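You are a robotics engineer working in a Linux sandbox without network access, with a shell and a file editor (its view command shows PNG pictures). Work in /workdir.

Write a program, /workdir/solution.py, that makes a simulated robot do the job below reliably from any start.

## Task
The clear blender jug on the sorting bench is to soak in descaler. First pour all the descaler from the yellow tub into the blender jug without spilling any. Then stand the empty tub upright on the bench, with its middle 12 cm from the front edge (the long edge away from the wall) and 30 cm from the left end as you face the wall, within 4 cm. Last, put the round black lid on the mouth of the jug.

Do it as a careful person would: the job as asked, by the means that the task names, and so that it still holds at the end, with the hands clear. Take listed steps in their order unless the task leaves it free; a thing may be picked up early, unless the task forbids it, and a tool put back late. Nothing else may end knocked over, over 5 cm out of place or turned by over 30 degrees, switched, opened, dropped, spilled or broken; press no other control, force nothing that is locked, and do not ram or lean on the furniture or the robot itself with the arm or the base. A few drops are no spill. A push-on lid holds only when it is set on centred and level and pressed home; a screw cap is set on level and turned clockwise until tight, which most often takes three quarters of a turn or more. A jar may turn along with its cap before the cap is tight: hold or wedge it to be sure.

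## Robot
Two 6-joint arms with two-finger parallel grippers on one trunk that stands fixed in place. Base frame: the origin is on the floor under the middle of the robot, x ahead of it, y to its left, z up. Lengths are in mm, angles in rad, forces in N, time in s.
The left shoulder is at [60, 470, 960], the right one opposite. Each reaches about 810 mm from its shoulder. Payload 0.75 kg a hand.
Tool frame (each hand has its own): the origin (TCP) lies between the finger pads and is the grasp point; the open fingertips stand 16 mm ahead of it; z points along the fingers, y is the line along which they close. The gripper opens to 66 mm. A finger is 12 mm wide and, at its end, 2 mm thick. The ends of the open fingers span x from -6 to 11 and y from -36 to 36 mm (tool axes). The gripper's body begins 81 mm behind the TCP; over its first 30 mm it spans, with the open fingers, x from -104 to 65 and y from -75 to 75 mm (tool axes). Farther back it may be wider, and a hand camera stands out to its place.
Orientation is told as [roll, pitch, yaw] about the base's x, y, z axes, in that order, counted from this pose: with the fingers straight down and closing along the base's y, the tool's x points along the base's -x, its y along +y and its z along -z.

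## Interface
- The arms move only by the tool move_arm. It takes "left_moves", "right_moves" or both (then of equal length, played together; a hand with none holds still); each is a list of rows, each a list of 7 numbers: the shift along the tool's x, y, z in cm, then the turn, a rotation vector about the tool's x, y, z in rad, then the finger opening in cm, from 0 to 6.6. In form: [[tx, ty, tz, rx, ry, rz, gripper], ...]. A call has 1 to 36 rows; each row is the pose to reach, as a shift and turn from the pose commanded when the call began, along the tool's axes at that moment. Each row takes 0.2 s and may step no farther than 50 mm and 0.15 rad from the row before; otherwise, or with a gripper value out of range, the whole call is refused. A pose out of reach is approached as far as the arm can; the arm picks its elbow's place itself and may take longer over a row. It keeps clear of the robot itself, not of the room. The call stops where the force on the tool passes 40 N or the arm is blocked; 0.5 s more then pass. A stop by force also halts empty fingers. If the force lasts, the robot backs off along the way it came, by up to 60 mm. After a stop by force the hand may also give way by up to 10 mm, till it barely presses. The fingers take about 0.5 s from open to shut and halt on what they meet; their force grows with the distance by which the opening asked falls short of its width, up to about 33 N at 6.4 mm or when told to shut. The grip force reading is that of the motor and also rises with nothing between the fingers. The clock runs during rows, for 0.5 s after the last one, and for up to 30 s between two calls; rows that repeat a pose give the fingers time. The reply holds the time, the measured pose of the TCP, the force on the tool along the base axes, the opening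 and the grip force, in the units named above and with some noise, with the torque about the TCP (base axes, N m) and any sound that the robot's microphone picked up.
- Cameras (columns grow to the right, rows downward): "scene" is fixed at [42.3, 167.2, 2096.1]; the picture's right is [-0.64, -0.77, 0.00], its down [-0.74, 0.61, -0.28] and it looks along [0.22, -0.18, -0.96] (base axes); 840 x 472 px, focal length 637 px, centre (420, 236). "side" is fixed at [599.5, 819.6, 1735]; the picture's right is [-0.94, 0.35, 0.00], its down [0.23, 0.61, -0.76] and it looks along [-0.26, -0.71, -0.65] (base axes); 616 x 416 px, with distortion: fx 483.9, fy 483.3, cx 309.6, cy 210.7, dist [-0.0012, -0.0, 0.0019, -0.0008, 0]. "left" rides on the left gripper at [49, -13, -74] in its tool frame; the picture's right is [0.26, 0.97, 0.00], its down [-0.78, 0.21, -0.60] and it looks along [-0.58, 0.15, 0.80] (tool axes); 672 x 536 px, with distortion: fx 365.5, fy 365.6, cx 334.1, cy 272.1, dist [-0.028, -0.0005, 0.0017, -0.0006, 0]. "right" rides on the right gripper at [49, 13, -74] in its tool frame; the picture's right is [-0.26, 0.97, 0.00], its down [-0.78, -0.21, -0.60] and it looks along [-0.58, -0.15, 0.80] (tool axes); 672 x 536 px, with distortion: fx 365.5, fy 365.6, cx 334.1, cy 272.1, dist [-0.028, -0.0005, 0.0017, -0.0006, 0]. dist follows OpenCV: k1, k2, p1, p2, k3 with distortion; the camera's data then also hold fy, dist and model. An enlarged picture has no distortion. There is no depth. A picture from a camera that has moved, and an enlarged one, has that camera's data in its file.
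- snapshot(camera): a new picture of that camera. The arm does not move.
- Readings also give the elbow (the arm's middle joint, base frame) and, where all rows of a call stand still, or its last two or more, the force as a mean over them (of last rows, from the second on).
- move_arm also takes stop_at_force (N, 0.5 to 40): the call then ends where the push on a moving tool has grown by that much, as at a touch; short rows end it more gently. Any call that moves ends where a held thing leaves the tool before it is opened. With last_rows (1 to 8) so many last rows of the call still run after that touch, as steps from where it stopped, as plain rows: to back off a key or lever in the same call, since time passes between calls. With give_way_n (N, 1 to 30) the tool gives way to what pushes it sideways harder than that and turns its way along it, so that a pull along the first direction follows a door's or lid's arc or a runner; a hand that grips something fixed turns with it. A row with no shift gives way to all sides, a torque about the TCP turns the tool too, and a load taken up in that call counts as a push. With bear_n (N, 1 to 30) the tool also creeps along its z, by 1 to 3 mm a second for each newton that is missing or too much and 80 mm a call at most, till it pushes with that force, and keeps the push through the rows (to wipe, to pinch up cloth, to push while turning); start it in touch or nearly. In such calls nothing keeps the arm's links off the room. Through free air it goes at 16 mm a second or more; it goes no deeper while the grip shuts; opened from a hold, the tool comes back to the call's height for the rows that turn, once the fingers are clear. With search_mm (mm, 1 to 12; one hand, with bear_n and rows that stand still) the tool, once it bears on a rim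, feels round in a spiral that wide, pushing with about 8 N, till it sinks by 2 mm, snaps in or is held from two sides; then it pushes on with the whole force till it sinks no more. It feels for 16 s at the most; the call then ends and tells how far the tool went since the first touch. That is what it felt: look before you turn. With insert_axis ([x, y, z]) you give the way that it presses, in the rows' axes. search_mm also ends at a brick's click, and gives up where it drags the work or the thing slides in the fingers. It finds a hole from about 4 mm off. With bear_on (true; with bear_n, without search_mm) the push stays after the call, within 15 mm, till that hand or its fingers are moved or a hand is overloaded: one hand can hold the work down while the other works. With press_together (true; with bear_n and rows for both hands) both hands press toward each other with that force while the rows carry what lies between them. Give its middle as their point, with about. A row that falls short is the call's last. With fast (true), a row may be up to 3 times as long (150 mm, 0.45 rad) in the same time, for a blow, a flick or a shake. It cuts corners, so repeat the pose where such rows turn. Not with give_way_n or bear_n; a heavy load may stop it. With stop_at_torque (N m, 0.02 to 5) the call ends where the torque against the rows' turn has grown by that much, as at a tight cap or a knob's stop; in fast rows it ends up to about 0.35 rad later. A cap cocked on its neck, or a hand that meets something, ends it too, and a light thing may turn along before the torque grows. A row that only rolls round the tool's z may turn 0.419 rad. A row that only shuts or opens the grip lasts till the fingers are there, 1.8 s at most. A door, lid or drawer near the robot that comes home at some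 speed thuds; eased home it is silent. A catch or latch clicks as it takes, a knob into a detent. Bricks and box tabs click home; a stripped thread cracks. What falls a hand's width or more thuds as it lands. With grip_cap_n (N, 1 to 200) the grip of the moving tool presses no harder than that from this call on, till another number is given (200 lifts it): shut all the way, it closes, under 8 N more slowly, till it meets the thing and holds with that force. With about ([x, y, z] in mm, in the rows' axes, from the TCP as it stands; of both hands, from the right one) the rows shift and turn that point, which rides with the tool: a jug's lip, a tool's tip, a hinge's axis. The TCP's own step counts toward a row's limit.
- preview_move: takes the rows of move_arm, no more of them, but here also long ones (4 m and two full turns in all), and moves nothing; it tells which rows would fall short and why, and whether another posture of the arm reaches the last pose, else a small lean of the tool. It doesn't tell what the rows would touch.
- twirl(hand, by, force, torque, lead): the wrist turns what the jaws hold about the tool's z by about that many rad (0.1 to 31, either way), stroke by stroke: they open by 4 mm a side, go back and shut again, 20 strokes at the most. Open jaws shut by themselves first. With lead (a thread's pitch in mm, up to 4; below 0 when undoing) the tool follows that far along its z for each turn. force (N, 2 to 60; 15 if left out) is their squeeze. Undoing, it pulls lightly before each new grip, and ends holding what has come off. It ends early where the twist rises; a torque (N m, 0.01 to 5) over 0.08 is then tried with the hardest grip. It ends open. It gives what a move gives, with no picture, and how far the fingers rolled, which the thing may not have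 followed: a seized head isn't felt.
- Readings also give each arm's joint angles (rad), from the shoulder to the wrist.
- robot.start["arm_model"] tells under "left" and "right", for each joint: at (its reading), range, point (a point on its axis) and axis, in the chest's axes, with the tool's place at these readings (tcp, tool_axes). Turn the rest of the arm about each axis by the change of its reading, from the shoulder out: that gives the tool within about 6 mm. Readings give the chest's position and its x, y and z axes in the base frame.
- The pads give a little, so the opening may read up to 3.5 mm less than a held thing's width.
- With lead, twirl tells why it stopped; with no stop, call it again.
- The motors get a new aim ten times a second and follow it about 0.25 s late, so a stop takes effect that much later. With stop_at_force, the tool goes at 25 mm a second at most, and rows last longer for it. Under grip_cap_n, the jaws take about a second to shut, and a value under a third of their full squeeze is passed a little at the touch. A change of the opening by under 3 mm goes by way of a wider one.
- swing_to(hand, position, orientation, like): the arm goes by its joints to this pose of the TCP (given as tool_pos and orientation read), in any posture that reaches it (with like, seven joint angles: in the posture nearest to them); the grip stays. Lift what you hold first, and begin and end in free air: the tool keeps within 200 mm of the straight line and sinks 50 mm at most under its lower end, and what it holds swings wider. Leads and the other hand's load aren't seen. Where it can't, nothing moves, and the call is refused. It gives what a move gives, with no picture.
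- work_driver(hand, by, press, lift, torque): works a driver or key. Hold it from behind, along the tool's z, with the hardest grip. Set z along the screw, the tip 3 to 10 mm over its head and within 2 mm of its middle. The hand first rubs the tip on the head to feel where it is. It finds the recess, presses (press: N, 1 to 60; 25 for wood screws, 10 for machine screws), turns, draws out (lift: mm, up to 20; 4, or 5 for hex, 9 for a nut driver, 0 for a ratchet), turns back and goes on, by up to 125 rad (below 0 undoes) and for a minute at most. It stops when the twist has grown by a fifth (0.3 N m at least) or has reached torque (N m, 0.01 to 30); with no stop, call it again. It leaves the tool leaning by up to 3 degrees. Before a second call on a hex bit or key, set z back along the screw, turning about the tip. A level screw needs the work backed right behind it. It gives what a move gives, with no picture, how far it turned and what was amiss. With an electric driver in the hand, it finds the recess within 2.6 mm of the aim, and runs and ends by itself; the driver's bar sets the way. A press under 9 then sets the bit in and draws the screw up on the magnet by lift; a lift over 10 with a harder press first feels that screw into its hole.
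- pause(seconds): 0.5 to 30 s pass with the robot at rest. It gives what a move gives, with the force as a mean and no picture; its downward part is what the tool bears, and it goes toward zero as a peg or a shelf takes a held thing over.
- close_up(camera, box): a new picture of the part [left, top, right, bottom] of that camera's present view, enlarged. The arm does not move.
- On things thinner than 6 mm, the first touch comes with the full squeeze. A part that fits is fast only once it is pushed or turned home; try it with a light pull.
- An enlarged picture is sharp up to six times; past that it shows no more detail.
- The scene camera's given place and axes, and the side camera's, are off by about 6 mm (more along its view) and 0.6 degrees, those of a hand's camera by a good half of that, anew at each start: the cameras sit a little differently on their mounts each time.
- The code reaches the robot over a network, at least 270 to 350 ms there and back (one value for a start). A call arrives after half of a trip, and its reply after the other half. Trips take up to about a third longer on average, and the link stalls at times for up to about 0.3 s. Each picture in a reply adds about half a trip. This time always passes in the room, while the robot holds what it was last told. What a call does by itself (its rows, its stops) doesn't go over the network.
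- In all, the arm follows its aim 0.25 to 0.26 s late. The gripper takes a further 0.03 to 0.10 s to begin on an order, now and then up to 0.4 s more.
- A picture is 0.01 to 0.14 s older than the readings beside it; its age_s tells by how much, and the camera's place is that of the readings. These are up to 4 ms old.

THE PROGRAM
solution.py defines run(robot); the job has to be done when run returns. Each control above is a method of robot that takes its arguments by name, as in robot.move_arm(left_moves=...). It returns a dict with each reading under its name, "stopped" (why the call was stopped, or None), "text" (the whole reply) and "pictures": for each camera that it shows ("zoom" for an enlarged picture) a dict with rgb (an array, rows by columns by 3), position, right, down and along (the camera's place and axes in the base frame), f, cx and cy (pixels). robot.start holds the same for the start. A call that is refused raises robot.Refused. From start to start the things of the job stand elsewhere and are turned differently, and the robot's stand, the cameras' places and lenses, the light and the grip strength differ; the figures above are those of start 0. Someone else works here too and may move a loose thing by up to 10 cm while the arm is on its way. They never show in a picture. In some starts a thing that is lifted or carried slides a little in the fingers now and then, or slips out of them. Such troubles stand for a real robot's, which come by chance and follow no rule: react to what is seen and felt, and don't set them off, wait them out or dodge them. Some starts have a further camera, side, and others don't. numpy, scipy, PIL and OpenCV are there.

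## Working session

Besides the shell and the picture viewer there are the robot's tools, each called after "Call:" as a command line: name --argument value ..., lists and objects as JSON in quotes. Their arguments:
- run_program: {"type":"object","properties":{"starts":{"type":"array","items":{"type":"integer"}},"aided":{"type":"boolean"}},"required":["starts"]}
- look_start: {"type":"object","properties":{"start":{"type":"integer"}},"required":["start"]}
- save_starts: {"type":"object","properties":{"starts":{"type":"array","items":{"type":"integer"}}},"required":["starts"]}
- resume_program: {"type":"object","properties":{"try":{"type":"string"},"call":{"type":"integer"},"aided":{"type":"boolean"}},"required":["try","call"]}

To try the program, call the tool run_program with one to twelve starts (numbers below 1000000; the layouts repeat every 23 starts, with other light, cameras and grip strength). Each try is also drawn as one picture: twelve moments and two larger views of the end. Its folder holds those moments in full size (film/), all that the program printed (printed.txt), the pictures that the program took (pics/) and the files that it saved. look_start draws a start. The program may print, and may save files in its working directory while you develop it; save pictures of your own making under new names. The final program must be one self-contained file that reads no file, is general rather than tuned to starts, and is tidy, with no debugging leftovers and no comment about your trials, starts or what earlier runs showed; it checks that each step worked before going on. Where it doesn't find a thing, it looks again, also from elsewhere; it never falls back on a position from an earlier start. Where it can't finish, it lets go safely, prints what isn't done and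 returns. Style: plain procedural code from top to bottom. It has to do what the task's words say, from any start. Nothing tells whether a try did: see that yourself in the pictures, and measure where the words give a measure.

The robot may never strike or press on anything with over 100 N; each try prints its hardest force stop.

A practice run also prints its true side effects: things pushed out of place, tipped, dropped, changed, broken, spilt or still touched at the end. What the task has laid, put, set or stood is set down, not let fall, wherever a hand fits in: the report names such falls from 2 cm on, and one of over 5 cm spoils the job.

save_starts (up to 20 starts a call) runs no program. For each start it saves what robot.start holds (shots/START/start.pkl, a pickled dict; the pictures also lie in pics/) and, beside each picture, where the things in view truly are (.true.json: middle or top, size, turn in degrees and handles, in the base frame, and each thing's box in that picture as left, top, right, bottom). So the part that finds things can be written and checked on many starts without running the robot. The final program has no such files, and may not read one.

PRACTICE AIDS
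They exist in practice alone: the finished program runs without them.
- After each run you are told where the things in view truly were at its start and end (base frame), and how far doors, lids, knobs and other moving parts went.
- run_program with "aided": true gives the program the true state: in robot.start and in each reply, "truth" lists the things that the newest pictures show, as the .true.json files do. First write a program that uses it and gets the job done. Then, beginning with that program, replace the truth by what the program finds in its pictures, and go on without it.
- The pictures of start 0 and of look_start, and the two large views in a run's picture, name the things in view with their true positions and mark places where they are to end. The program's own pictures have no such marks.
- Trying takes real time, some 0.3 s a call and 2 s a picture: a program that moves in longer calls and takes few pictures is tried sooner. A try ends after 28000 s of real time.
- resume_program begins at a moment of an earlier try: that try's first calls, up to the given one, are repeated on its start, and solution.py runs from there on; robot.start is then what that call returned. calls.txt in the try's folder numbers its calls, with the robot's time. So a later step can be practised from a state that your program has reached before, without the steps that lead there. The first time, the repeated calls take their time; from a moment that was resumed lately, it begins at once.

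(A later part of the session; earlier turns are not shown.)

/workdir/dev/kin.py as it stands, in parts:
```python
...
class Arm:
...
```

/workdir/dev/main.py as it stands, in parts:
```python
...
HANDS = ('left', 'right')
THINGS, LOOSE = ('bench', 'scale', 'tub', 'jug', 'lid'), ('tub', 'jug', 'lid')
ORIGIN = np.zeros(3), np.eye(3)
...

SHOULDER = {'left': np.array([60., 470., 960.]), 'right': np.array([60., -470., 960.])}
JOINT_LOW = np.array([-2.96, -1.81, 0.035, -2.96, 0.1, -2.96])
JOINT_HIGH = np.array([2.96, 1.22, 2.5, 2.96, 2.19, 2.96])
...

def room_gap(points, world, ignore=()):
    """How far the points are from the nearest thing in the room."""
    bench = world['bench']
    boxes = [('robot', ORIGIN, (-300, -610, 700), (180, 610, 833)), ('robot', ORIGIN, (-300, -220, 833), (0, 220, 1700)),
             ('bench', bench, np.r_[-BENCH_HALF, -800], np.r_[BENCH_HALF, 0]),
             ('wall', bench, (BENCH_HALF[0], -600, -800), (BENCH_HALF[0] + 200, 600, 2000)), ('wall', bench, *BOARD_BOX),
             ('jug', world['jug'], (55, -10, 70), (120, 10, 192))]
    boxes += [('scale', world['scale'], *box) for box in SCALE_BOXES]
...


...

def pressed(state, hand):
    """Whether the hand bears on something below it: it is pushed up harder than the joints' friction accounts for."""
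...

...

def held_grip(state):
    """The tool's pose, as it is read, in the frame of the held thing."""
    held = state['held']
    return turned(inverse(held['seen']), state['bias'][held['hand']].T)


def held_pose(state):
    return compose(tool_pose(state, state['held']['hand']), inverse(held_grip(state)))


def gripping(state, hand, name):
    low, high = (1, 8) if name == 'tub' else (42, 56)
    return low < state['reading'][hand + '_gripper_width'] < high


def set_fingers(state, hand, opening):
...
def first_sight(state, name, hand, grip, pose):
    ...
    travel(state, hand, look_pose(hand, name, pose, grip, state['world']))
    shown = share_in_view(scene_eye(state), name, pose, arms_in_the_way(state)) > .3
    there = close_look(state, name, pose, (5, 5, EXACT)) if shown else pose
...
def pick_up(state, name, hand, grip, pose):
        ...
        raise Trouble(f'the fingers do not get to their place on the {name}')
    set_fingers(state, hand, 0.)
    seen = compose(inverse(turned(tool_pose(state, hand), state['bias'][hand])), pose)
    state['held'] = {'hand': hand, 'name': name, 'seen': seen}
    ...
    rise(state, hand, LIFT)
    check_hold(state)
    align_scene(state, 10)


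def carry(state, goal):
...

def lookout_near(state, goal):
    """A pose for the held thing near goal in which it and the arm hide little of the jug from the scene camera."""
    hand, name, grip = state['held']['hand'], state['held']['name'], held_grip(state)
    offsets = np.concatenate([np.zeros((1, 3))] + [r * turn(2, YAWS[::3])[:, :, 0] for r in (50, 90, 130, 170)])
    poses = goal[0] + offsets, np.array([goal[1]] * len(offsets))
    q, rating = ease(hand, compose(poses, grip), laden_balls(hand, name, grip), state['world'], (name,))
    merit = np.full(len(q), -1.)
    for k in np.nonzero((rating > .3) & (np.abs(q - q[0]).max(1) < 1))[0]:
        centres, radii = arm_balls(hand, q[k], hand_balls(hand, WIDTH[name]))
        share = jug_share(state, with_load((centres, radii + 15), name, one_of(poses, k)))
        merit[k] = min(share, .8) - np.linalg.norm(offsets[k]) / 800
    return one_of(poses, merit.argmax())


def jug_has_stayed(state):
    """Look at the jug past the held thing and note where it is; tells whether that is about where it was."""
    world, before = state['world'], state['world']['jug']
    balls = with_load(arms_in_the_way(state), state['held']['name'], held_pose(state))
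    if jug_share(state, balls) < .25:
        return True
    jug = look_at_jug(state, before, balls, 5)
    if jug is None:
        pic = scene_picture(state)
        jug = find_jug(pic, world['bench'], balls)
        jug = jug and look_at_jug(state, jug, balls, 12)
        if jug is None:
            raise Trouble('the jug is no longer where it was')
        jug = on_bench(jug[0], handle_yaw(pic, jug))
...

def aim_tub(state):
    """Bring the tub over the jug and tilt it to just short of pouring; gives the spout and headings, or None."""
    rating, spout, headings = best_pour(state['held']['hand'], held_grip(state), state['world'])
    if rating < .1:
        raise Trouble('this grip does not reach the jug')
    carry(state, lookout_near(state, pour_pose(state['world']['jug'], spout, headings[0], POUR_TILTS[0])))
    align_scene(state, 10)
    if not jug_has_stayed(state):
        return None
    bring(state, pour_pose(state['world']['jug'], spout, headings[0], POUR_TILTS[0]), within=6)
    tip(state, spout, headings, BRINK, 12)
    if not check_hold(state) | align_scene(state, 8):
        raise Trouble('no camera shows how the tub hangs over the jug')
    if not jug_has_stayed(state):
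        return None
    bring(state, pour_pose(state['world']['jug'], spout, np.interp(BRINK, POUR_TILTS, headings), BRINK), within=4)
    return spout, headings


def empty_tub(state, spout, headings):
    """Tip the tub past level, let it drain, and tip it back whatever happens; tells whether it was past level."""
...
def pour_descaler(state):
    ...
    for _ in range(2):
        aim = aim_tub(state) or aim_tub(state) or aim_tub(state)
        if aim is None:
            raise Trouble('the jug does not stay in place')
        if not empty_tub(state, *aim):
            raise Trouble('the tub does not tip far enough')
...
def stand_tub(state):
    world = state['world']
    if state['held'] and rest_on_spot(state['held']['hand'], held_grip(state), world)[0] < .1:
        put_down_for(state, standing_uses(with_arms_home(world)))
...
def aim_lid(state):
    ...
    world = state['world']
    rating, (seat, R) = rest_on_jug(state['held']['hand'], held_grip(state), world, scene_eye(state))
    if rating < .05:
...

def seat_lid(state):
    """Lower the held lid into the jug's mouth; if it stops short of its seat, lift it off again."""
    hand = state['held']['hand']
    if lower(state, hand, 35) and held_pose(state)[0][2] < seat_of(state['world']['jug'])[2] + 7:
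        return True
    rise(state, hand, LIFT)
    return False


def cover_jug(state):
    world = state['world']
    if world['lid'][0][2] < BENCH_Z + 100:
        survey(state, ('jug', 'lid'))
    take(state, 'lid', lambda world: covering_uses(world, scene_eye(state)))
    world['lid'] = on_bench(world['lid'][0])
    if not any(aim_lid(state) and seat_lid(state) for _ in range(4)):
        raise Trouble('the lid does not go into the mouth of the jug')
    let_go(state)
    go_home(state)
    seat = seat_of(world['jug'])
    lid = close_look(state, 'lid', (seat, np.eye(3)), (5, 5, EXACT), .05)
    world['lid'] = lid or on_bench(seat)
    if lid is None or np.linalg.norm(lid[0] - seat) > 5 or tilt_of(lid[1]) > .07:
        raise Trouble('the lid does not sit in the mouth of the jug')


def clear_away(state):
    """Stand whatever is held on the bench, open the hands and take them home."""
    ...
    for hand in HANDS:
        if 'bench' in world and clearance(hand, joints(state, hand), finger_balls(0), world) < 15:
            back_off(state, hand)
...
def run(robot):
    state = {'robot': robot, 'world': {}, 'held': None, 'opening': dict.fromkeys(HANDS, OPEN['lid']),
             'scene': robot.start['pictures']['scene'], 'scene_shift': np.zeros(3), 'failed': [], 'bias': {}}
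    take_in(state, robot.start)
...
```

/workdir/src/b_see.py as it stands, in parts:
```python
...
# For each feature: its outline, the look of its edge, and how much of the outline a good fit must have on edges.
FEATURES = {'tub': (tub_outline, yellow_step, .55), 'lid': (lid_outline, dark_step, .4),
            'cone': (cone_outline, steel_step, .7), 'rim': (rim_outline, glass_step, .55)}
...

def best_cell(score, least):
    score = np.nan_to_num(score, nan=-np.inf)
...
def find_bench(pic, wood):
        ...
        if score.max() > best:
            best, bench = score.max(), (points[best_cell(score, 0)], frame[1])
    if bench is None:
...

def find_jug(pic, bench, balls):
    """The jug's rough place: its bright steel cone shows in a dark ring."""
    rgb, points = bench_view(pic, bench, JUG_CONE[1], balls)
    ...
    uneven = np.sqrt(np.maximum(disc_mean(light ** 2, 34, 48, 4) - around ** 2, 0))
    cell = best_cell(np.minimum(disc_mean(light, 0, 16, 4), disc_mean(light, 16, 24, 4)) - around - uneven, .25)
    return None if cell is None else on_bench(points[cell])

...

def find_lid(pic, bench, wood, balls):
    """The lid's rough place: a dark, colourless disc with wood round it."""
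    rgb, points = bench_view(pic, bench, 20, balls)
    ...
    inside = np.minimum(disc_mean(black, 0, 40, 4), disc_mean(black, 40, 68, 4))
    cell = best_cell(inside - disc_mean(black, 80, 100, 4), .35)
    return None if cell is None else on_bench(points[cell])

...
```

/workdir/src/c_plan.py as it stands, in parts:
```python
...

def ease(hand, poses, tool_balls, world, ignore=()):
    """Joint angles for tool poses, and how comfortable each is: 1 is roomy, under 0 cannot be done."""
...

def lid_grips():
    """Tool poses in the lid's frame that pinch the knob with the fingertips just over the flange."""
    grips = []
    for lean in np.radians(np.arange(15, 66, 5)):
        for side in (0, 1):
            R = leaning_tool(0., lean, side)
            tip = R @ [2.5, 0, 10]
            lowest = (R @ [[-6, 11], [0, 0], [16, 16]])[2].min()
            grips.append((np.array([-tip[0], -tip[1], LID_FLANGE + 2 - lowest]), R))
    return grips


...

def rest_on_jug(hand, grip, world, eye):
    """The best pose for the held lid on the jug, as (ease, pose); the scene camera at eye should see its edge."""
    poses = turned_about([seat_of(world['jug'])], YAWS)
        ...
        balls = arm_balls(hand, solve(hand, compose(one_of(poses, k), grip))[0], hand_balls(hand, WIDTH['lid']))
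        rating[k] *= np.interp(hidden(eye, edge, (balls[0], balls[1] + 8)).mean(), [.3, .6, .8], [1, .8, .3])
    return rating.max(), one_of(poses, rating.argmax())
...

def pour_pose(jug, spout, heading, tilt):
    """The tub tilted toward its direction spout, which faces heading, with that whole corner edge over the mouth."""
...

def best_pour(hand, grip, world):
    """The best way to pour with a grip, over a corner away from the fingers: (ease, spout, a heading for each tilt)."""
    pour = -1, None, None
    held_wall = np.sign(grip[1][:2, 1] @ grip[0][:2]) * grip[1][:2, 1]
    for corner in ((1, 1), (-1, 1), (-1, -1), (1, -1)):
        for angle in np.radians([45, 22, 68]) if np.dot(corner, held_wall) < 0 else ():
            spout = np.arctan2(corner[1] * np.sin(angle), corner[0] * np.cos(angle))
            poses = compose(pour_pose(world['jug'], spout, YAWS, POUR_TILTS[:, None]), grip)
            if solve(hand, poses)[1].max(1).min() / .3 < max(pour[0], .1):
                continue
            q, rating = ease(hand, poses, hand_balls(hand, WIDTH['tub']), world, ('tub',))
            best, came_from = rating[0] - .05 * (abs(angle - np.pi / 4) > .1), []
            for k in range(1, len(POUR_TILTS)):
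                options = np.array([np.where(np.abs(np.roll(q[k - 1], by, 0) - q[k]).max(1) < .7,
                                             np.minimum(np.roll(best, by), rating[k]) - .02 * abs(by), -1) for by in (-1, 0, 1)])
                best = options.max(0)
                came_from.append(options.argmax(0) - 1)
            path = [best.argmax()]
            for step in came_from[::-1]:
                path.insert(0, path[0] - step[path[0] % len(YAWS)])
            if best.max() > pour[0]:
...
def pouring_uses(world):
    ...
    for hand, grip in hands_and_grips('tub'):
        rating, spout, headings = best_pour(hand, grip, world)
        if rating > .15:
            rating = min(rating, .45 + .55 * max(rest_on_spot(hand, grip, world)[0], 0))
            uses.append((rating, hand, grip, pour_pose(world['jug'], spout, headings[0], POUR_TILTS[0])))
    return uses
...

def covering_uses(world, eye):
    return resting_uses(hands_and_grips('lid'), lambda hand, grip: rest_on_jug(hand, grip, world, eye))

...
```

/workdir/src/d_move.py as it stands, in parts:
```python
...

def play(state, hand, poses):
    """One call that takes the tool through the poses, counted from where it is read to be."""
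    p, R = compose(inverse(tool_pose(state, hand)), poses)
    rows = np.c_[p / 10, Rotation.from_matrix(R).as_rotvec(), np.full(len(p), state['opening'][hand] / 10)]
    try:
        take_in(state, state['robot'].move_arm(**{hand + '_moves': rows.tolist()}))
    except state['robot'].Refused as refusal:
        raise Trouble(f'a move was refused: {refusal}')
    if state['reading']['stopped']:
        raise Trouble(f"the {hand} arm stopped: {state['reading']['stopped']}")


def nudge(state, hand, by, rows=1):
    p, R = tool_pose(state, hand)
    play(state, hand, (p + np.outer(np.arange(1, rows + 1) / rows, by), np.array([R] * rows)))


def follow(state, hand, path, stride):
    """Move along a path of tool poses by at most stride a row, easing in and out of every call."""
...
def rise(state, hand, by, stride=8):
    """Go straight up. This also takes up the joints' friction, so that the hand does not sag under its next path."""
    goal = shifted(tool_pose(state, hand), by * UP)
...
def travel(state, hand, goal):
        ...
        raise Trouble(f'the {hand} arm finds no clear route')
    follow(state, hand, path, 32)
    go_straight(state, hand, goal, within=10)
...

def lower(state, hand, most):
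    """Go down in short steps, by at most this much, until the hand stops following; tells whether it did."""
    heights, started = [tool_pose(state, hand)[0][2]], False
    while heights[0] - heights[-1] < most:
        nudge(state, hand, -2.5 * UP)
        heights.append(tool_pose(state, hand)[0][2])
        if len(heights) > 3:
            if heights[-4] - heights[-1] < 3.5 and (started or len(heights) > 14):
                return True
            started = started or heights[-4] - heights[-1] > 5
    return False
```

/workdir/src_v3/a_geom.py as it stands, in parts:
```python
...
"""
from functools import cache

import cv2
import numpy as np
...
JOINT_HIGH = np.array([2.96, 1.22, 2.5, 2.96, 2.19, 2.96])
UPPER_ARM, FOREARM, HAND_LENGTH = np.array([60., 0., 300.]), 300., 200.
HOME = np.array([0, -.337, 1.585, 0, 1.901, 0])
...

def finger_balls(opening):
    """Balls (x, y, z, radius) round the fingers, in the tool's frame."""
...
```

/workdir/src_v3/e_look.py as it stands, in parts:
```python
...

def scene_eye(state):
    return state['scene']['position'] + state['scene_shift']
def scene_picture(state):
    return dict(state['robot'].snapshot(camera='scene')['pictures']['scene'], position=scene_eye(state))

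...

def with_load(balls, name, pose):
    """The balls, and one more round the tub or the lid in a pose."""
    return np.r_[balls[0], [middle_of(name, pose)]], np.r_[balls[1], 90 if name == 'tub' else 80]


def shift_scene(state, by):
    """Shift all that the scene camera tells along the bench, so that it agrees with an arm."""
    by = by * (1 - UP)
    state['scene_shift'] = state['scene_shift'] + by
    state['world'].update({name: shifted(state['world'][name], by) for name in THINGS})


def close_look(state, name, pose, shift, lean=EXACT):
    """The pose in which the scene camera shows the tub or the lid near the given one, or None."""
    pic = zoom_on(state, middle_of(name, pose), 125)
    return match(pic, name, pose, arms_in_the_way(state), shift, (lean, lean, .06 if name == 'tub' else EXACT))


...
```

View /workdir/out/m1.png

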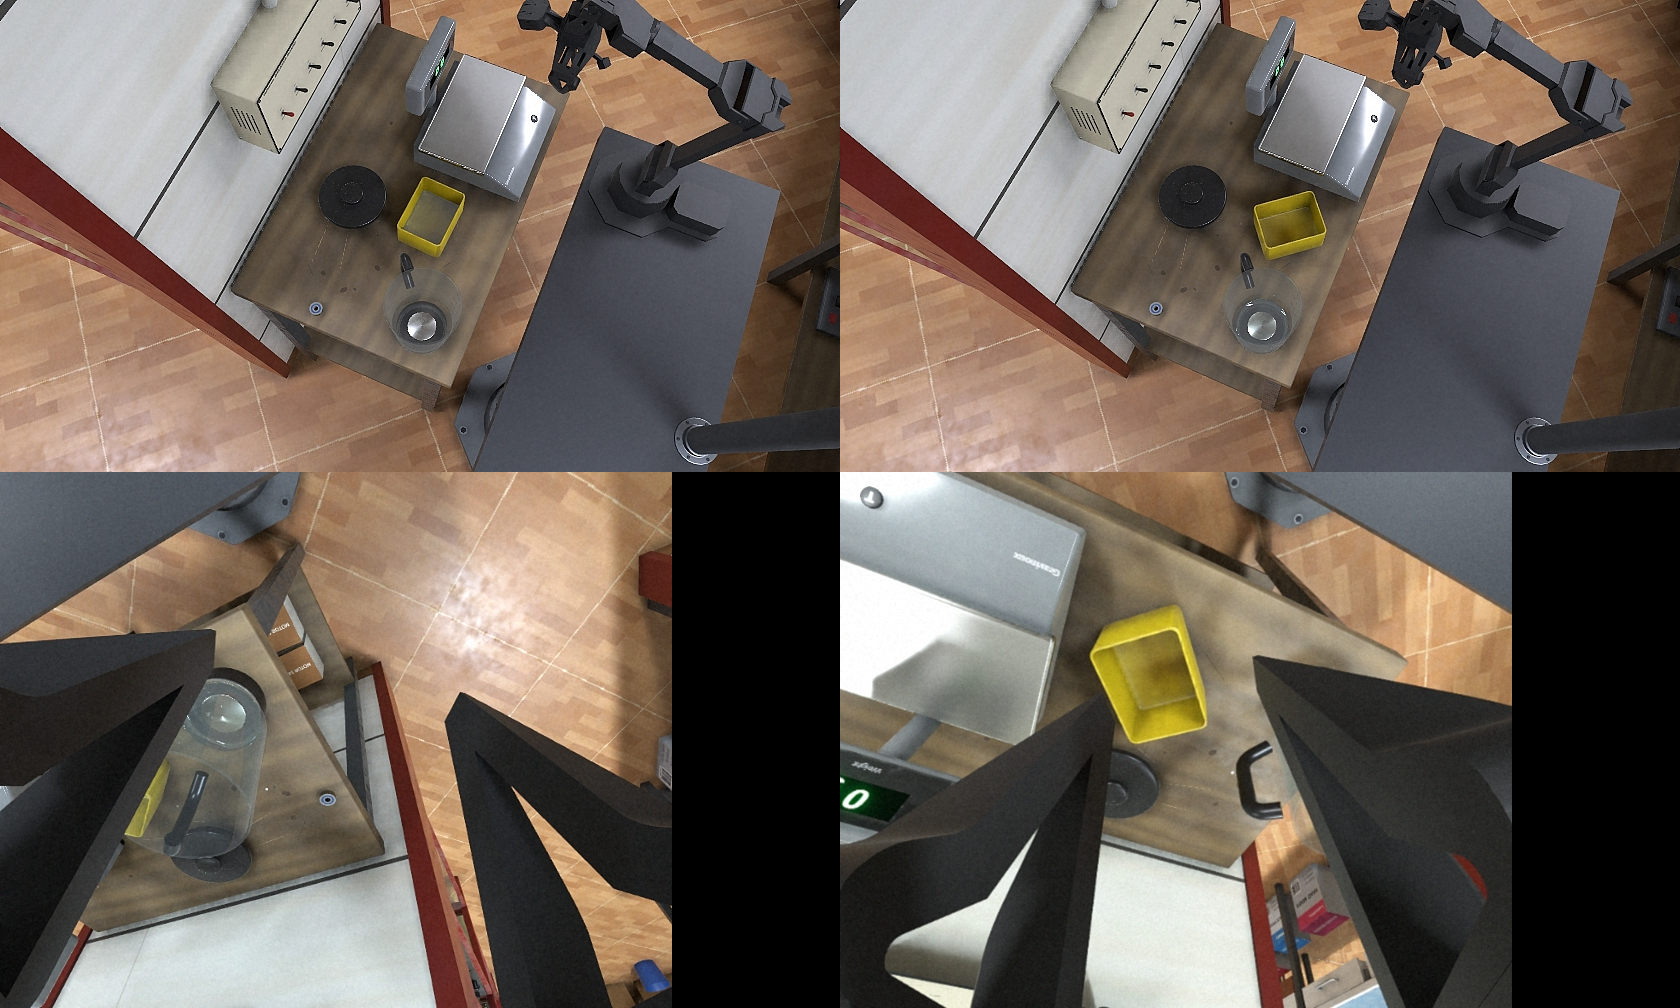

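```bash
cd /workdir && cp -r src src_v4 && cat > dev/ed.py <<'E'
def sub(f,a,b,n=1):
    f='/workdir/src/'+f; s=open(f).read(); assert s.count(a)==n,(f,a,s.count(a)); open(f,'w').write(s.replace(a,b))
def func(f,name,new):
    """Replace a whole top-level function."""
    import re
    f='/workdir/src/'+f; s=open(f).read()
    m=re.search(r'^def '+name+r'\(.*?(?=\n\n\n|\n\Z)',s,re.S|re.M); assert m,(f,name)
    s=s[:m.start()]+new.strip('\n')+s[m.end():] if new else s[:m.start()]+s[m.end()+3:]
    open(f,'w').write(s)
E
python3 - <<'E'
import sys; sys.path.insert(0,'dev')
from ed import *
# lag
sub('a_geom.py','''def finger_balls(opening):''','''def trailing(hand, q, sides):
    """How far the joints trail their command: friction holds each back by the side it moves to, and a long arm droops."""
    out = np.linalg.norm((forward(hand, q)[2] - SHOULDER[hand])[..., :2], axis=-1)[..., None]
    return sides * (JOINT_LAG + out * SHOULDER_LAG) - (out - 160) * SHOULDER_DROOP


def finger_balls(opening):''')
sub('a_geom.py','''UPPER_ARM, FOREARM''','''JOINT_LAG = np.array([0, .006, .0075, .004, .005, 0])
SHOULDER_LAG, SHOULDER_DROOP = np.outer([2.2e-5, 6e-5], [0, 1, 0, 0, 0, 0])
UPPER_ARM, FOREARM''')
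func('d_move.py','play','''
def play(state, hand, poses):
    """One call that takes the tool from where it is read to be through the poses, leading the joints by their lag."""
    q, sides = np.r_[[joints(state, hand)], solve(hand, poses)[0]], [state['sides'][hand]]
    for step in np.diff(q, axis=0):
        sides.append(np.clip(sides[-1] + np.clip(step / .002, -1, 1), -1, 1))
    aims = forward(hand, q + trailing(hand, q, np.array(sides)))[0]
    p, R = compose(inverse(one_of(aims, 0)), one_of(aims, slice(1, None)))
    rows = np.c_[p / 10, Rotation.from_matrix(R).as_rotvec(), np.full(len(p), state['opening'][hand] / 10)]
    try:
        take_in(state, state['robot'].move_arm(**{hand + '_moves': rows.tolist()}))
    except state['robot'].Refused as refusal:
        raise Trouble(f'a move was refused: {refusal}')
    stopped = state['reading']['stopped']
    state['sides'][hand] = np.zeros(6) if stopped else sides[-1]
    if stopped:
        raise Trouble(f'the {hand} arm stopped: {stopped}')
''')
sub('d_move.py','follow(state, hand, path, 32)','follow(state, hand, path, 28)')
sub('d_move.py','''"""Go straight up. This also takes up the joints' friction, so that the hand does not sag under its next path."""''','"""Go straight up, if the arm reaches there."""')
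func('d_move.py','lower','''
def lower(state, hand, most):
    """Go down in short steps, by at most this much, until the hand stops following; tells whether it did."""
    heights = [tool_pose(state, hand)[0][2]]
    while heights[0] - heights[-1] < most:
        nudge(state, hand, -2.5 * UP)
        heights.append(tool_pose(state, hand)[0][2])
        if len(heights) > 7 and heights[-5] - heights[-1] < 3.5:
            return True
    return False
''')
# eye in the world
func('e_look.py','scene_eye','')
sub('e_look.py',"position=scene_eye(state))","position=state['world']['eye'])",2)
func('e_look.py','shift_scene','''
def shift_scene(state, by):
    """Shift all that the scene camera tells along the bench, so that it agrees with an arm."""
    world, by = state['world'], by * (1 - UP)
    world.update({name: shifted(world[name], by) for name in THINGS}, eye=world['eye'] + by)
''')
func('e_look.py','with_load','')
sub('c_plan.py','''def ease(hand, poses''','''def with_load(balls, name, pose):
    """The balls, and more that cover the tub or the lid in a pose."""
    load = load_balls(name, pose)
    return np.r_[balls[0], load[:, :3], [middle_of(name, pose)]], np.r_[balls[1], load[:, 3] + 10, 50]


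def jug_share(world, balls):
    """How much of the jug's cone or rim the scene camera sees past the balls."""
    return max(share_in_view(world['eye'], part, world['jug'], balls) for part in ('cone', 'rim'))


def jug_share_past(hand, name, grip, pose, world):
    """The same past an arm that holds the tub or the lid in a pose."""
    centres, radii = arm_balls(hand, solve(hand, compose(pose, grip))[0], hand_balls(hand, WIDTH[name]))
    return jug_share(world, with_load((centres, radii + 15), name, pose))


def ease(hand, poses''')
sub('c_plan.py','''def rest_on_jug(hand, grip, world, eye):
    """The best pose for the held lid on the jug, as (ease, pose); the scene camera at eye should see its edge."""''','''def rest_on_jug(hand, grip, world):
    """The best pose for the held lid on the jug, as (ease, pose); the scene camera should see its edge."""''')
sub('c_plan.py',"hidden(eye, edge,","hidden(world['eye'], edge,")
sub('c_plan.py','''def covering_uses(world, eye):
    return resting_uses(hands_and_grips('lid'), lambda hand, grip: rest_on_jug(hand, grip, world, eye))''','''def covering_uses(world):
    return resting_uses(hands_and_grips('lid'), lambda hand, grip: rest_on_jug(hand, grip, world))''')
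# pouring
func('c_plan.py','pour_pose','''
def tipped(foot, spout, heading, tilt):
    """The tub tilted toward its direction spout, which faces heading, with that corner edge over a jug's foot."""
    degrees = np.degrees(tilt)
    lip = np.r_[np.sign([np.cos(spout), np.sin(spout)]) * (TUB_HALF - 3), TUB_HEIGHT]
    ahead = np.interp(degrees, [0, 30, 45, 60, 75, 90, 105], [-20, 5, 18, 22, 17, 6, 2])
    over = np.interp(degrees, [0, 30, 45, 60, 75, 90, 105], [130, 112, 92, 72, 55, 39, 35])
    R = turn(2, heading) @ turn(1, tilt) @ turn(2, -spout)
    offset = np.stack(np.broadcast_arrays(ahead * np.cos(heading), ahead * np.sin(heading), JUG_HEIGHT + over), -1)
    return foot + offset - R @ lip, R


def pour_pose(world, way, tilt):
    """The tub's pose at a tilt; a way to pour is (offset from the jug's middle, spout, a heading for each tilt)."""
    offset, spout, headings = way
    return tipped(world['jug'][0] + offset, spout, np.interp(tilt, POUR_TILTS, headings), tilt)


def best_headings(q, rating):
    """Of the tables of joint angles and ease by tilt and heading, the easiest smooth run of headings: (ease, headings)."""
    best, came_from = rating[0], []
    for k in range(1, len(POUR_TILTS)):
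        options = np.array([np.where(np.abs(np.roll(q[k - 1], by, 0) - q[k]).max(1) < .7,
                                     np.minimum(np.roll(best, by), rating[k]) - .02 * abs(by), -1) for by in (-1, 0, 1)])
        best = options.max(0)
        came_from.append(options.argmax(0) - 1)
    path = [best.argmax()]
    for step in came_from[::-1]:
        path.insert(0, path[0] - step[path[0] % len(YAWS)])
    return best.max(), YAWS[1] * np.array(path)
''')
func('c_plan.py','best_pour','''
def best_pour(hand, grip, world):
    """The best way to pour with a grip, over a corner away from the fingers and with the jug in sight: (ease, way)."""
    held_wall = np.sign(grip[1][:2, 1] @ grip[0][:2]) * grip[1][:2, 1]
    corners = [corner for corner in ((1, 1), (-1, 1), (-1, -1), (1, -1)) if np.dot(corner, held_wall) < 0]
    best = -1, None
    for nearer, angle, corner in product((0, 20), np.radians([45, 22, 68]), corners):
        worth = (.6 if nearer else 1) * (1 if abs(angle - np.pi / 4) < .1 else .95)
        offset = nearer * unit((SHOULDER[hand] - world['jug'][0]) * (1 - UP))
        spout = np.arctan2(corner[1] * np.sin(angle), corner[0] * np.cos(angle))
        poses = compose(tipped(world['jug'][0] + offset, spout, YAWS, POUR_TILTS[:, None]), grip)
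        if worth * min(solve(hand, poses)[1].max(1).min() / .3, 1) <= max(best[0], .05):
            continue
        rating, headings = best_headings(*ease(hand, poses, hand_balls(hand, WIDTH['tub']), world, ('tub',)))
        way = offset, spout, headings
        worth *= np.interp(jug_share_past(hand, 'tub', grip, pour_pose(world, way, BRINK), world), (.25, .5), (.75, 1))
        if rating * worth > best[0]:
            best = rating * worth, way
    return best
''')
sub('a_geom.py','from functools import cache\n','from functools import cache\nfrom itertools import product\n')
sub('c_plan.py','''        rating, spout, headings = best_pour(hand, grip, world)
        if rating > .15:''','''        rating, way = best_pour(hand, grip, world)
        if rating > .15:''')
sub('c_plan.py',"pour_pose(world['jug'], spout, headings[0], POUR_TILTS[0])))","pour_pose(world, way, POUR_TILTS[0])))")
# lid grips
func('c_plan.py','lid_grips','''
def lid_grips():
    """Tool poses in the lid's frame that pinch the knob with the fingertips just over the flange."""
    grips = []
    for lean, side in product(np.radians(np.arange(15, 66, 5)), (0, 1)):
        R = leaning_tool(0., lean, side)
        pad = R @ [4.5, 0, 10]
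        lowest = (R @ [[0, 9], [0, 0], [16, 16]])[2].min()
        grips.append((np.array([-pad[0], -pad[1], LID_FLANGE + 3 - lowest]), R))
    return grips
''')
# finding
func('b_see.py','best_cell','''
def best_cells(score, least, margin=0):
    """The cells of the highest peaks of a score, best first; they lie at least margin cells from its border."""
    score = np.nan_to_num(score, nan=-np.inf)
    peaks = np.argwhere((score == ndimage.maximum_filter(score, 15)) & (score > least))
    peaks = [tuple(cell) for cell in peaks if (cell >= margin).all() and (cell + margin < score.shape).all()]
    return sorted(peaks, key=lambda cell: -score[cell])[:3]
''')
sub('b_see.py','points[best_cell(score, 0)]','points[best_cells(score, 0)[0]]')
sub('b_see.py','''def find_jug(pic, bench, balls):
    """The jug's rough place: its bright steel cone shows in a dark ring."""''','''def likely_jugs(pic, bench, balls):
    """Rough places of the jug, the likeliest first: its bright steel cone shows in a dark ring."""''')
sub('b_see.py','''    cell = best_cell(np.minimum(disc_mean(light, 0, 16, 4), disc_mean(light, 16, 24, 4)) - around - uneven, .25)
    return None if cell is None else on_bench(points[cell])''','''    score = np.minimum(disc_mean(light, 0, 16, 4), disc_mean(light, 16, 24, 4)) - around - uneven
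    return [on_bench(points[cell]) for cell in best_cells(score, .15, 6)]''')
sub('b_see.py','''def find_lid(pic, bench, wood, balls):
    """The lid's rough place: a dark, colourless disc with wood round it."""''','''def likely_lids(pic, bench, wood, balls):
    """Rough places of the lid, the likeliest first: a dark, colourless disc with wood round it."""''')
sub('b_see.py','''    cell = best_cell(inside - disc_mean(black, 80, 100, 4), .35)
    return None if cell is None else on_bench(points[cell])''','''    return [on_bench(points[cell]) for cell in best_cells(inside - disc_mean(black, 80, 100, 4), .25, 4)]''')
func('e_look.py','views','''
def find_jug(state, pic, in_the_way, balls):
    """The jug's pose, from a picture of the bench with in_the_way before it and a closer look past the balls, or None."""
    for rough in likely_jugs(pic, state['world']['bench'], in_the_way):
        if jug := look_at_jug(state, rough, balls, 15):
            return on_bench(jug[0], handle_yaw(pic, jug))
    return None


def views(state):
    """Pictures of the bench, each with what is in its way: twice from the scene camera, then from each hand."""
    for _ in range(2):
        yield scene_picture(state), arms_in_the_way(state)
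    for hand, side in zip(HANDS, (1, -1)):
        home = forward(hand, HOME)[0]
        go_straight(state, hand, (np.array([260., side * 230, 1230]), turn(2, -side * .7) @ home[1]), 25)
        view = hand_view(state, hand, tool_pose(state, hand))
        go_straight(state, hand, home, 25)
        yield view
''')
func('e_look.py','search','''
def search(state, pic, in_the_way, missing):
    """Note where a picture shows the things that are missing; gives those that it does not show."""
    world, level, found = state['world'], (15, 15, EXACT), {}
    if 'tub' in missing and (tub := find_tub(pic)):
        found['tub'] = world['tub'] = close_look(state, 'tub', tub, level) or tub
    if 'bench' in missing and 'tub' in world:
        world['wood'] = wood_tone(pic, world['tub'][0])
        if bench := find_bench(pic, world['wood']):
            found['bench'] = world['bench'] = bench
    if 'bench' in world:
        wood = wood_tone(pic, world['tub'][0])
        if 'jug' in missing:
            found['jug'] = find_jug(state, pic, in_the_way, arms_in_the_way(state))
        if 'lid' in missing:
            closer = (close_look(state, 'lid', lid, level) for lid in likely_lids(pic, world['bench'], wood, in_the_way))
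            found['lid'] = next(filter(None, closer), None)
        world.update({name: pose for name, pose in found.items() if pose})
        if 'scale' in missing:
            things = [world[name] for name in LOOSE if name in world]
            found['scale'] = find_scale(pic, world['bench'], wood, in_the_way, things)
    world.update({name: pose for name, pose in found.items() if pose})
    return [name for name in missing if not found.get(name)]
''')
E
sed -n '/^def search/,/^def sight/p' src/e_look.py
```

```text
def search(state, pic, in_the_way, missing):
    """Note where a picture shows the things that are missing; gives those that it does not show."""
    world, level, found = state['world'], (15, 15, EXACT), {}
    if 'tub' in missing and (tub := find_tub(pic)):
        found['tub'] = world['tub'] = close_look(state, 'tub', tub, level) or tub
    if 'bench' in missing and 'tub' in world:
        world['wood'] = wood_tone(pic, world['tub'][0])
        if bench := find_bench(pic, world['wood']):
            found['bench'] = world['bench'] = bench
    if 'bench' in world:
        wood = wood_tone(pic, world['tub'][0])
        if 'jug' in missing:
            found['jug'] = find_jug(state, pic, in_the_way, arms_in_the_way(state))
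        if 'lid' in missing:
            closer = (close_look(state, 'lid', lid, level) for lid in likely_lids(pic, world['bench'], wood, in_the_way))
            found['lid'] = next(filter(None, closer), None)
        world.update({name: pose for name, pose in found.items() if pose})
        if 'scale' in missing:
            things = [world[name] for name in LOOSE if name in world]
            found['scale'] = find_scale(pic, world['bench'], wood, in_the_way, things)
    world.update({name: pose for name, pose in found.items() if pose})
    return [name for name in missing if not found.get(name)]


def survey(state, names):
    """Find the named things anew, with the arms out of the way."""
    go_home(state)
    found = {name: pose for name, pose in state['world'].items() if name in THINGS and name not in names}
    for pic in views(state):
        search(state, pic, found)
        if len(found) == len(THINGS):
            state['world'].update(found)
            return
    raise Trouble('cannot find the ' + ' and the '.join(name for name in THINGS if name not in found))


def sight(state, hand, name, pose, shift, lean):
```

```bash
cd /workdir && python3 - <<'E'
import sys; sys.path.insert(0,'dev')
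from ed import *
func('e_look.py','find_jug','')
func('e_look.py','search','''
def locate(state, name, pic, in_the_way):
    """The pose in which a picture of the bench shows a thing, made exact by a closer look, or None."""
    world, level = state['world'], (15, 15, EXACT)
    if name == 'tub':
        rough = find_tub(pic)
        return rough and (close_look(state, name, rough, level) or rough)
    if name == 'jug':
        closer = (look_at_jug(state, rough, 15) for rough in likely_jugs(pic, world['bench'], in_the_way))
        return next((on_bench(jug[0], handle_yaw(pic, jug)) for jug in closer if jug), None)
    wood = wood_tone(pic, world['tub'][0])
    if name == 'lid':
        closer = (close_look(state, name, rough, level) for rough in likely_lids(pic, world['bench'], wood, in_the_way))
        return next((lid for lid in closer if lid), None)
    if name == 'bench':
        return find_bench(pic, wood)
    return find_scale(pic, world['bench'], wood, in_the_way, [world[thing] for thing in LOOSE])
''')
func('e_look.py','survey','''
def survey(state, names):
    """Find the named things anew, and any that are not yet known, with the arms out of the way."""
    go_home(state)
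    missing = [name for name in THINGS if name in names or name not in state['world']]
    for pic, in_the_way in views(state):
        while missing and (pose := locate(state, missing[0], pic, in_the_way)):
            state['world'][missing.pop(0)] = pose
        if not missing:
            return
    raise Trouble(f'the cameras do not show the {missing[0]}')
''')
sub('a_geom.py',"THINGS, LOOSE = ('bench', 'scale', 'tub', 'jug', 'lid'),","THINGS, LOOSE = ('tub', 'bench', 'jug', 'lid', 'scale'),")
func('e_look.py','look_at_jug','''
def before_the_jug(state):
    """Balls round the arms and what they hold."""
    balls = arms_in_the_way(state)
    return with_load(balls, state['held']['name'], held_pose(state)) if state['held'] else balls


def look_at_jug(state, jug, shift):
    """The pose in which the scene camera shows the jug's cone or rim near the given one, or None."""
    pic, balls = zoom_on(state, jug[0] + 130 * UP, 140), before_the_jug(state)
    cone = match(pic, 'cone', jug, balls, (shift, shift, EXACT))
    if share_in_view(pic['position'], 'rim', cone or jug, balls) < .4:
        return cone
    return match(pic, 'rim', cone or jug, balls, (3, 3, EXACT)) or cone
''')
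# held_grip / held_pose move to d_move
func('f_job.py','held_grip',''); func('f_job.py','held_pose','')
sub('d_move.py','''def pressed(state, hand):''','''def held_grip(state):
    """The tool's pose, as it is read, in the frame of the held thing."""
    held = state['held']
    return turned(inverse(held['seen']), state['bias'][held['hand']].T)


def held_pose(state):
    return compose(tool_pose(state, state['held']['hand']), inverse(held_grip(state)))


def pressed(state, hand):''')
sub('b_see.py',"'lid': (lid_outline, dark_step, .4)","'lid': (lid_outline, dark_step, .5)")
func('c_plan.py','room_gap','''
def room_gap(points, world, ignore=()):
    """How far the points are from the nearest known thing in the room."""
    frames = dict(world, robot=ORIGIN, wall=world.get('bench'))
    return np.min([gap(points, frames[name], *size) for gap, shapes in ((box_gap, BOXES), (cylinder_gap, CYLINDERS))
                   for name, *size in shapes if frames.get(name) and name not in ignore], 0)
''')
sub('a_geom.py','''
SHOULDER = {''','''BOXES = [('robot', (-300, -610, 700), (180, 610, 833)), ('robot', (-300, -220, 833), (0, 220, 1700)),
         ('bench', np.r_[-BENCH_HALF, -800], np.r_[BENCH_HALF, 0]), ('wall', (250, -600, -800), (450, 600, 2000)),
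         ('wall', *BOARD_BOX), ('jug', (55, -10, 70), (120, 10, 192)), ('tub', *TUB_BOX),
         *[('scale', *box) for box in SCALE_BOXES]]
CYLINDERS = [('jug', JUG_RADIUS, JUG_HEIGHT), ('lid', LID_RADIUS, LID_FLANGE), ('lid', KNOB_RADIUS, LID_HEIGHT)]

SHOULDER = {''')
func('f_job.py','gripping','''
def gripping(state, hand, name):
    low, high = (1, 8) if name == 'tub' else (42, 56)
    return low < state['reading'][hand + '_gripper_width'] < high and state['reading'][hand + '_finger_force'] > 5
''')
sub('f_job.py',"share_in_view(scene_eye(state), name,","share_in_view(state['world']['eye'], name,")
sub('f_job.py','''    set_fingers(state, hand, 0.)
''','''    if name == 'lid':
        nudge(state, hand, -7 * UP, 4)  # The knob is low, so the fingertips go right down to the flange.
    set_fingers(state, hand, 0.)
''')
func('f_job.py','jug_share','')
func('f_job.py','lookout_near','''
def lookout_near(state, goal):
    """A pose for the held thing near goal in which it and the arm hide little of the jug from the scene camera."""
    hand, name, grip, world = state['held']['hand'], state['held']['name'], held_grip(state), state['world']
    offsets = np.concatenate([np.zeros((1, 3))] + [r * turn(2, YAWS[::3])[:, :, 0] for r in (50, 90, 130, 170)])
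    poses = goal[0] + offsets, np.array([goal[1]] * len(offsets))
    q, rating = ease(hand, compose(poses, grip), laden_balls(hand, name, grip), world, (name,))
    merit = np.full(len(q), -1.)
    for k in np.nonzero((rating > .3) & (np.abs(q - q[0]).max(1) < 1))[0]:
        share = jug_share_past(hand, name, grip, one_of(poses, k), world)
        merit[k] = min(share, .9) - np.linalg.norm(offsets[k]) / 800
    return one_of(poses, merit.argmax())
''')
func('f_job.py','jug_has_stayed','''
def jug_has_stayed(state):
    """Look at the jug past the held thing and note where it is; tells whether that is about where it was."""
    world, before, balls = state['world'], state['world']['jug'], before_the_jug(state)
    share = jug_share(world, balls)
    jug = look_at_jug(state, before, 5) or locate(state, 'jug', scene_picture(state), balls)
    if jug is None and share > .45:
        raise Trouble('the jug is no longer where it was')
    stayed = jug is None or np.linalg.norm(jug[0] - before[0]) < 12
    if share > .6 or not stayed:
        world['jug'] = jug
    return stayed
''')
func('f_job.py','tip','''
def tip(state, way, last, stride):
    """Tilt the held tub over the jug from its present angle to another."""
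    poses = pour_pose(state['world'], way, np.linspace(tilt_of(held_pose(state)[1]), last, 40))
    follow(state, state['held']['hand'], compose(poses, held_grip(state)), stride)
''')
func('f_job.py','aim_tub','''
def aim_tub(state):
    """Bring the tub over the jug and tilt it to just short of pouring; gives the way to pour, or None."""
    world = state['world']
    rating, way = best_pour(state['held']['hand'], held_grip(state), world)
    if rating < .08:
        raise Trouble('this grip does not reach the jug')
    carry(state, lookout_near(state, pour_pose(world, way, POUR_TILTS[0])))
    align_scene(state, 10)
    if not jug_has_stayed(state):
        return None
    bring(state, pour_pose(world, way, POUR_TILTS[0]), within=6)
    tip(state, way, BRINK, 12)
    if not check_hold(state) | align_scene(state, 8):
        raise Trouble('no camera shows how the tub hangs over the jug')
    if not jug_has_stayed(state):
        return None
    bring(state, pour_pose(world, way, BRINK), within=4)
    return way
''')
func('f_job.py','empty_tub','''
def empty_tub(state, way):
    """Tip the tub past level, let it drain, and tip it back whatever happens; tells whether it was past level."""
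    try:
        for stride in (7, 5):
            tip(state, way, POUR_TILTS[-1], stride)
            take_in(state, state['robot'].pause(seconds=4))
            check_hold(state)
            align_scene(state, 8)
            if tilt_of(held_pose(state)[1]) > DRAINED:
                return True
        return False
    finally:
        rise(state, state['held']['hand'], 8)
        tip(state, (way[0] + 8 * UP, *way[1:]), POUR_TILTS[0], 14)
''')
sub('f_job.py','''        aim = aim_tub(state) or aim_tub(state) or aim_tub(state)
        if aim is None:''','''        way = aim_tub(state) or aim_tub(state) or aim_tub(state)
        if way is None:''')
sub('f_job.py','empty_tub(state, *aim)','empty_tub(state, way)')
sub('f_job.py',"held_grip(state), world, scene_eye(state))","held_grip(state), world)")
sub('f_job.py','''    check_hold(state)
    for shift, height in''','''    check_hold(state)
    if not jug_has_stayed(state):
        return False
    for shift, height in''')
func('f_job.py','seat_lid','''
def seat_lid(state):
    """Lower the held lid into the jug's mouth; if it stops high and off the middle, lift it off again."""
    hand, seat = state['held']['hand'], seat_of(state['world']['jug'])
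    if lower(state, hand, 35):
        if held_pose(state)[0][2] < seat[2] + 7:
            return True
        lid = close_look(state, 'lid', (seat, np.eye(3)), (5, 5, EXACT), .04)
        if lid and np.linalg.norm(lid[0] - seat) < 3.5:
            return True
    rise(state, hand, LIFT)
    return False


def lid_on_jug(state):
    """With the hands clear, look at the jug: the pose of the lid if it lies on top, or None."""
    go_home(state)
    jug = state['world']['jug']
    if match(zoom_on(state, jug[0] + 130 * UP, 140), 'cone', jug, arms_in_the_way(state), (3, 3, EXACT)) and False:
        return None
    return close_look(state, 'lid', (seat_of(jug), np.eye(3)), (10, 10, EXACT), .06)


def seated(lid, jug):
    return lid is not None and np.linalg.norm(lid[0] - seat_of(jug)) < 5.5 and tilt_of(lid[1]) < .07
''')
func('f_job.py','cover_jug','''
def cover_jug(state):
    world = state['world']
    lid = lid_on_jug(state)
    if seated(lid, world['jug']):
        world['lid'] = lid
        return
    if lid:
        world['lid'] = lid
    else:
        survey(state, ('jug', 'lid'))
    take(state, 'lid', covering_uses)
    if not any(aim_lid(state) and seat_lid(state) for _ in range(4)):
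        raise Trouble('the lid does not go into the mouth of the jug')
    let_go(state)
    if not seated(lid_on_jug(state), world['jug']):
        raise Trouble('the lid does not sit in the mouth of the jug')
''')
sub('f_job.py',"if 'bench' in world and clearance(","if clearance(")
sub('f_job.py','''    state = {'robot': robot, 'world': {}, 'held': None, 'opening': dict.fromkeys(HANDS, OPEN['lid']),
             'scene': robot.start['pictures']['scene'], 'scene_shift': np.zeros(3), 'failed': [], 'bias': {}}''',
'''    scene = robot.start['pictures']['scene']
    state = {'robot': robot, 'scene': scene, 'world': {'eye': np.array(scene['position'])}, 'held': None, 'failed': [],
             'opening': dict.fromkeys(HANDS, OPEN['lid']), 'sides': dict.fromkeys(HANDS, np.zeros(6)), 'bias': {}}''')
E
python3 dev/build.py; python3 -m pyflakes dev/main.py 2>/dev/null; grep -n 'scene_eye\|scene_shift\|find_jug\|find_lid' dev/main.py
cat > dev/t20.py <<'E'
# does the lid's outline fit an uncovered jug?
import sys,pickle,glob,cv2; sys.path.insert(0,'dev')
from main import *
for f in sorted(glob.glob('runs/01[78]*/fit*_cone.pkl')):
    pic,pose,balls,shift,lean,r,t=pickle.load(open(f,'rb')); pic['rgb']=cv2.imdecode(pic['rgb'],1)
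    if r[1]>.9: print(f[5:],'%.2f'%fit(pic,(seat_of(r[0]),np.eye(3)),lid_outline,dark_step,balls,(10,10,EXACT),(.06,.06,EXACT))[1],end=' | ')
E
python3 dev/t20.py
```

```text
017_start1/fit003_cone.pkl 0.41 | 017_start1/fit033_cone.pkl 0.42 | 017_start1/fit083_cone.pkl 0.40 | 017_start1/fit108_cone.pkl 0.41 | 018_start2/fit003_cone.pkl 0.32 | 018_start2/fit032_cone.pkl 0.41 | 018_start2/fit039_cone.pkl 0.35 | 018_start2/fit085_cone.pkl 0.31 | 018_start2/fit110_cone.pkl 0.32 | 018_start3/fit003_cone.pkl 0.25 | 018_start3/fit060_cone.pkl 0.24 | 018_start3/fit088_cone.pkl 0.35 | 018_start3/fit094_cone.pkl 0.46 | 018_start3/fit138_cone.pkl 0.18 | 018_start3/fit169_cone.pkl 0.21 | 018_start3/fit196_cone.pkl 0.21 | 018_start4/fit003_cone.pkl 0.22 | 018_start4/fit032_cone.pkl 0.52 | 018_start4/fit038_cone.pkl 0.48 | 018_start4/fit083_cone.pkl 0.31 | 018_start5/fit003_cone.pkl 0.23 | 018_start5/fit030_cone.pkl 0.33 | 018_start5/fit077_cone.pkl 0.20 | 018_start7/fit003_cone.pkl 0.27 | 018_start7/fit053_cone.pkl 0.17 | 018_start7/fit079_cone.pkl 0.48 | 018_start7/fit084_cone.pkl 0.51 | 018_start7/fit185_cone.pkl 0.25 | 018_start8/fit003_cone.pkl 0.25 | 018_start8/fit029_cone.pkl 0.29 | 018_start8/fit035_cone.pkl 0.39 | 
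```

```bash
cd /workdir && for f in runs/018*/log.txt; do grep 'lid scene' $f | awk '{printf "%s/%s ", $6,$8}'; echo; done
```

```text
0.86/175 0.90/174 0.98/130 0.87/93 0.89/66 0.86/63 0.86/66 0.25/175 0.24/176 0.26/175 0.24/172 0.25/173 0.25/166 0.23/170 
0.67/184 0.67/183 0.64/185 0.70/181 0.45/113 0.67/181 0.64/184 0.61/105 0.84/111 0.83/115 0.84/114 0.85/179 
0.71/178 0.69/180 0.66/152 0.86/63 0.66/112 0.68/109 0.61/109 0.77/176 
0.64/173 0.61/172 0.87/71 0.94/85 0.90/103 0.90/98 0.77/181 
0.90/171 0.92/171 0.89/170 0.89/170 0.88/170 0.91/170 0.89/171 0.89/170 0.89/119 0.90/171 0.92/170 
0.70/177 0.69/179 0.84/180 0.90/104 0.77/108 0.76/116 0.77/114 0.67/176 
```

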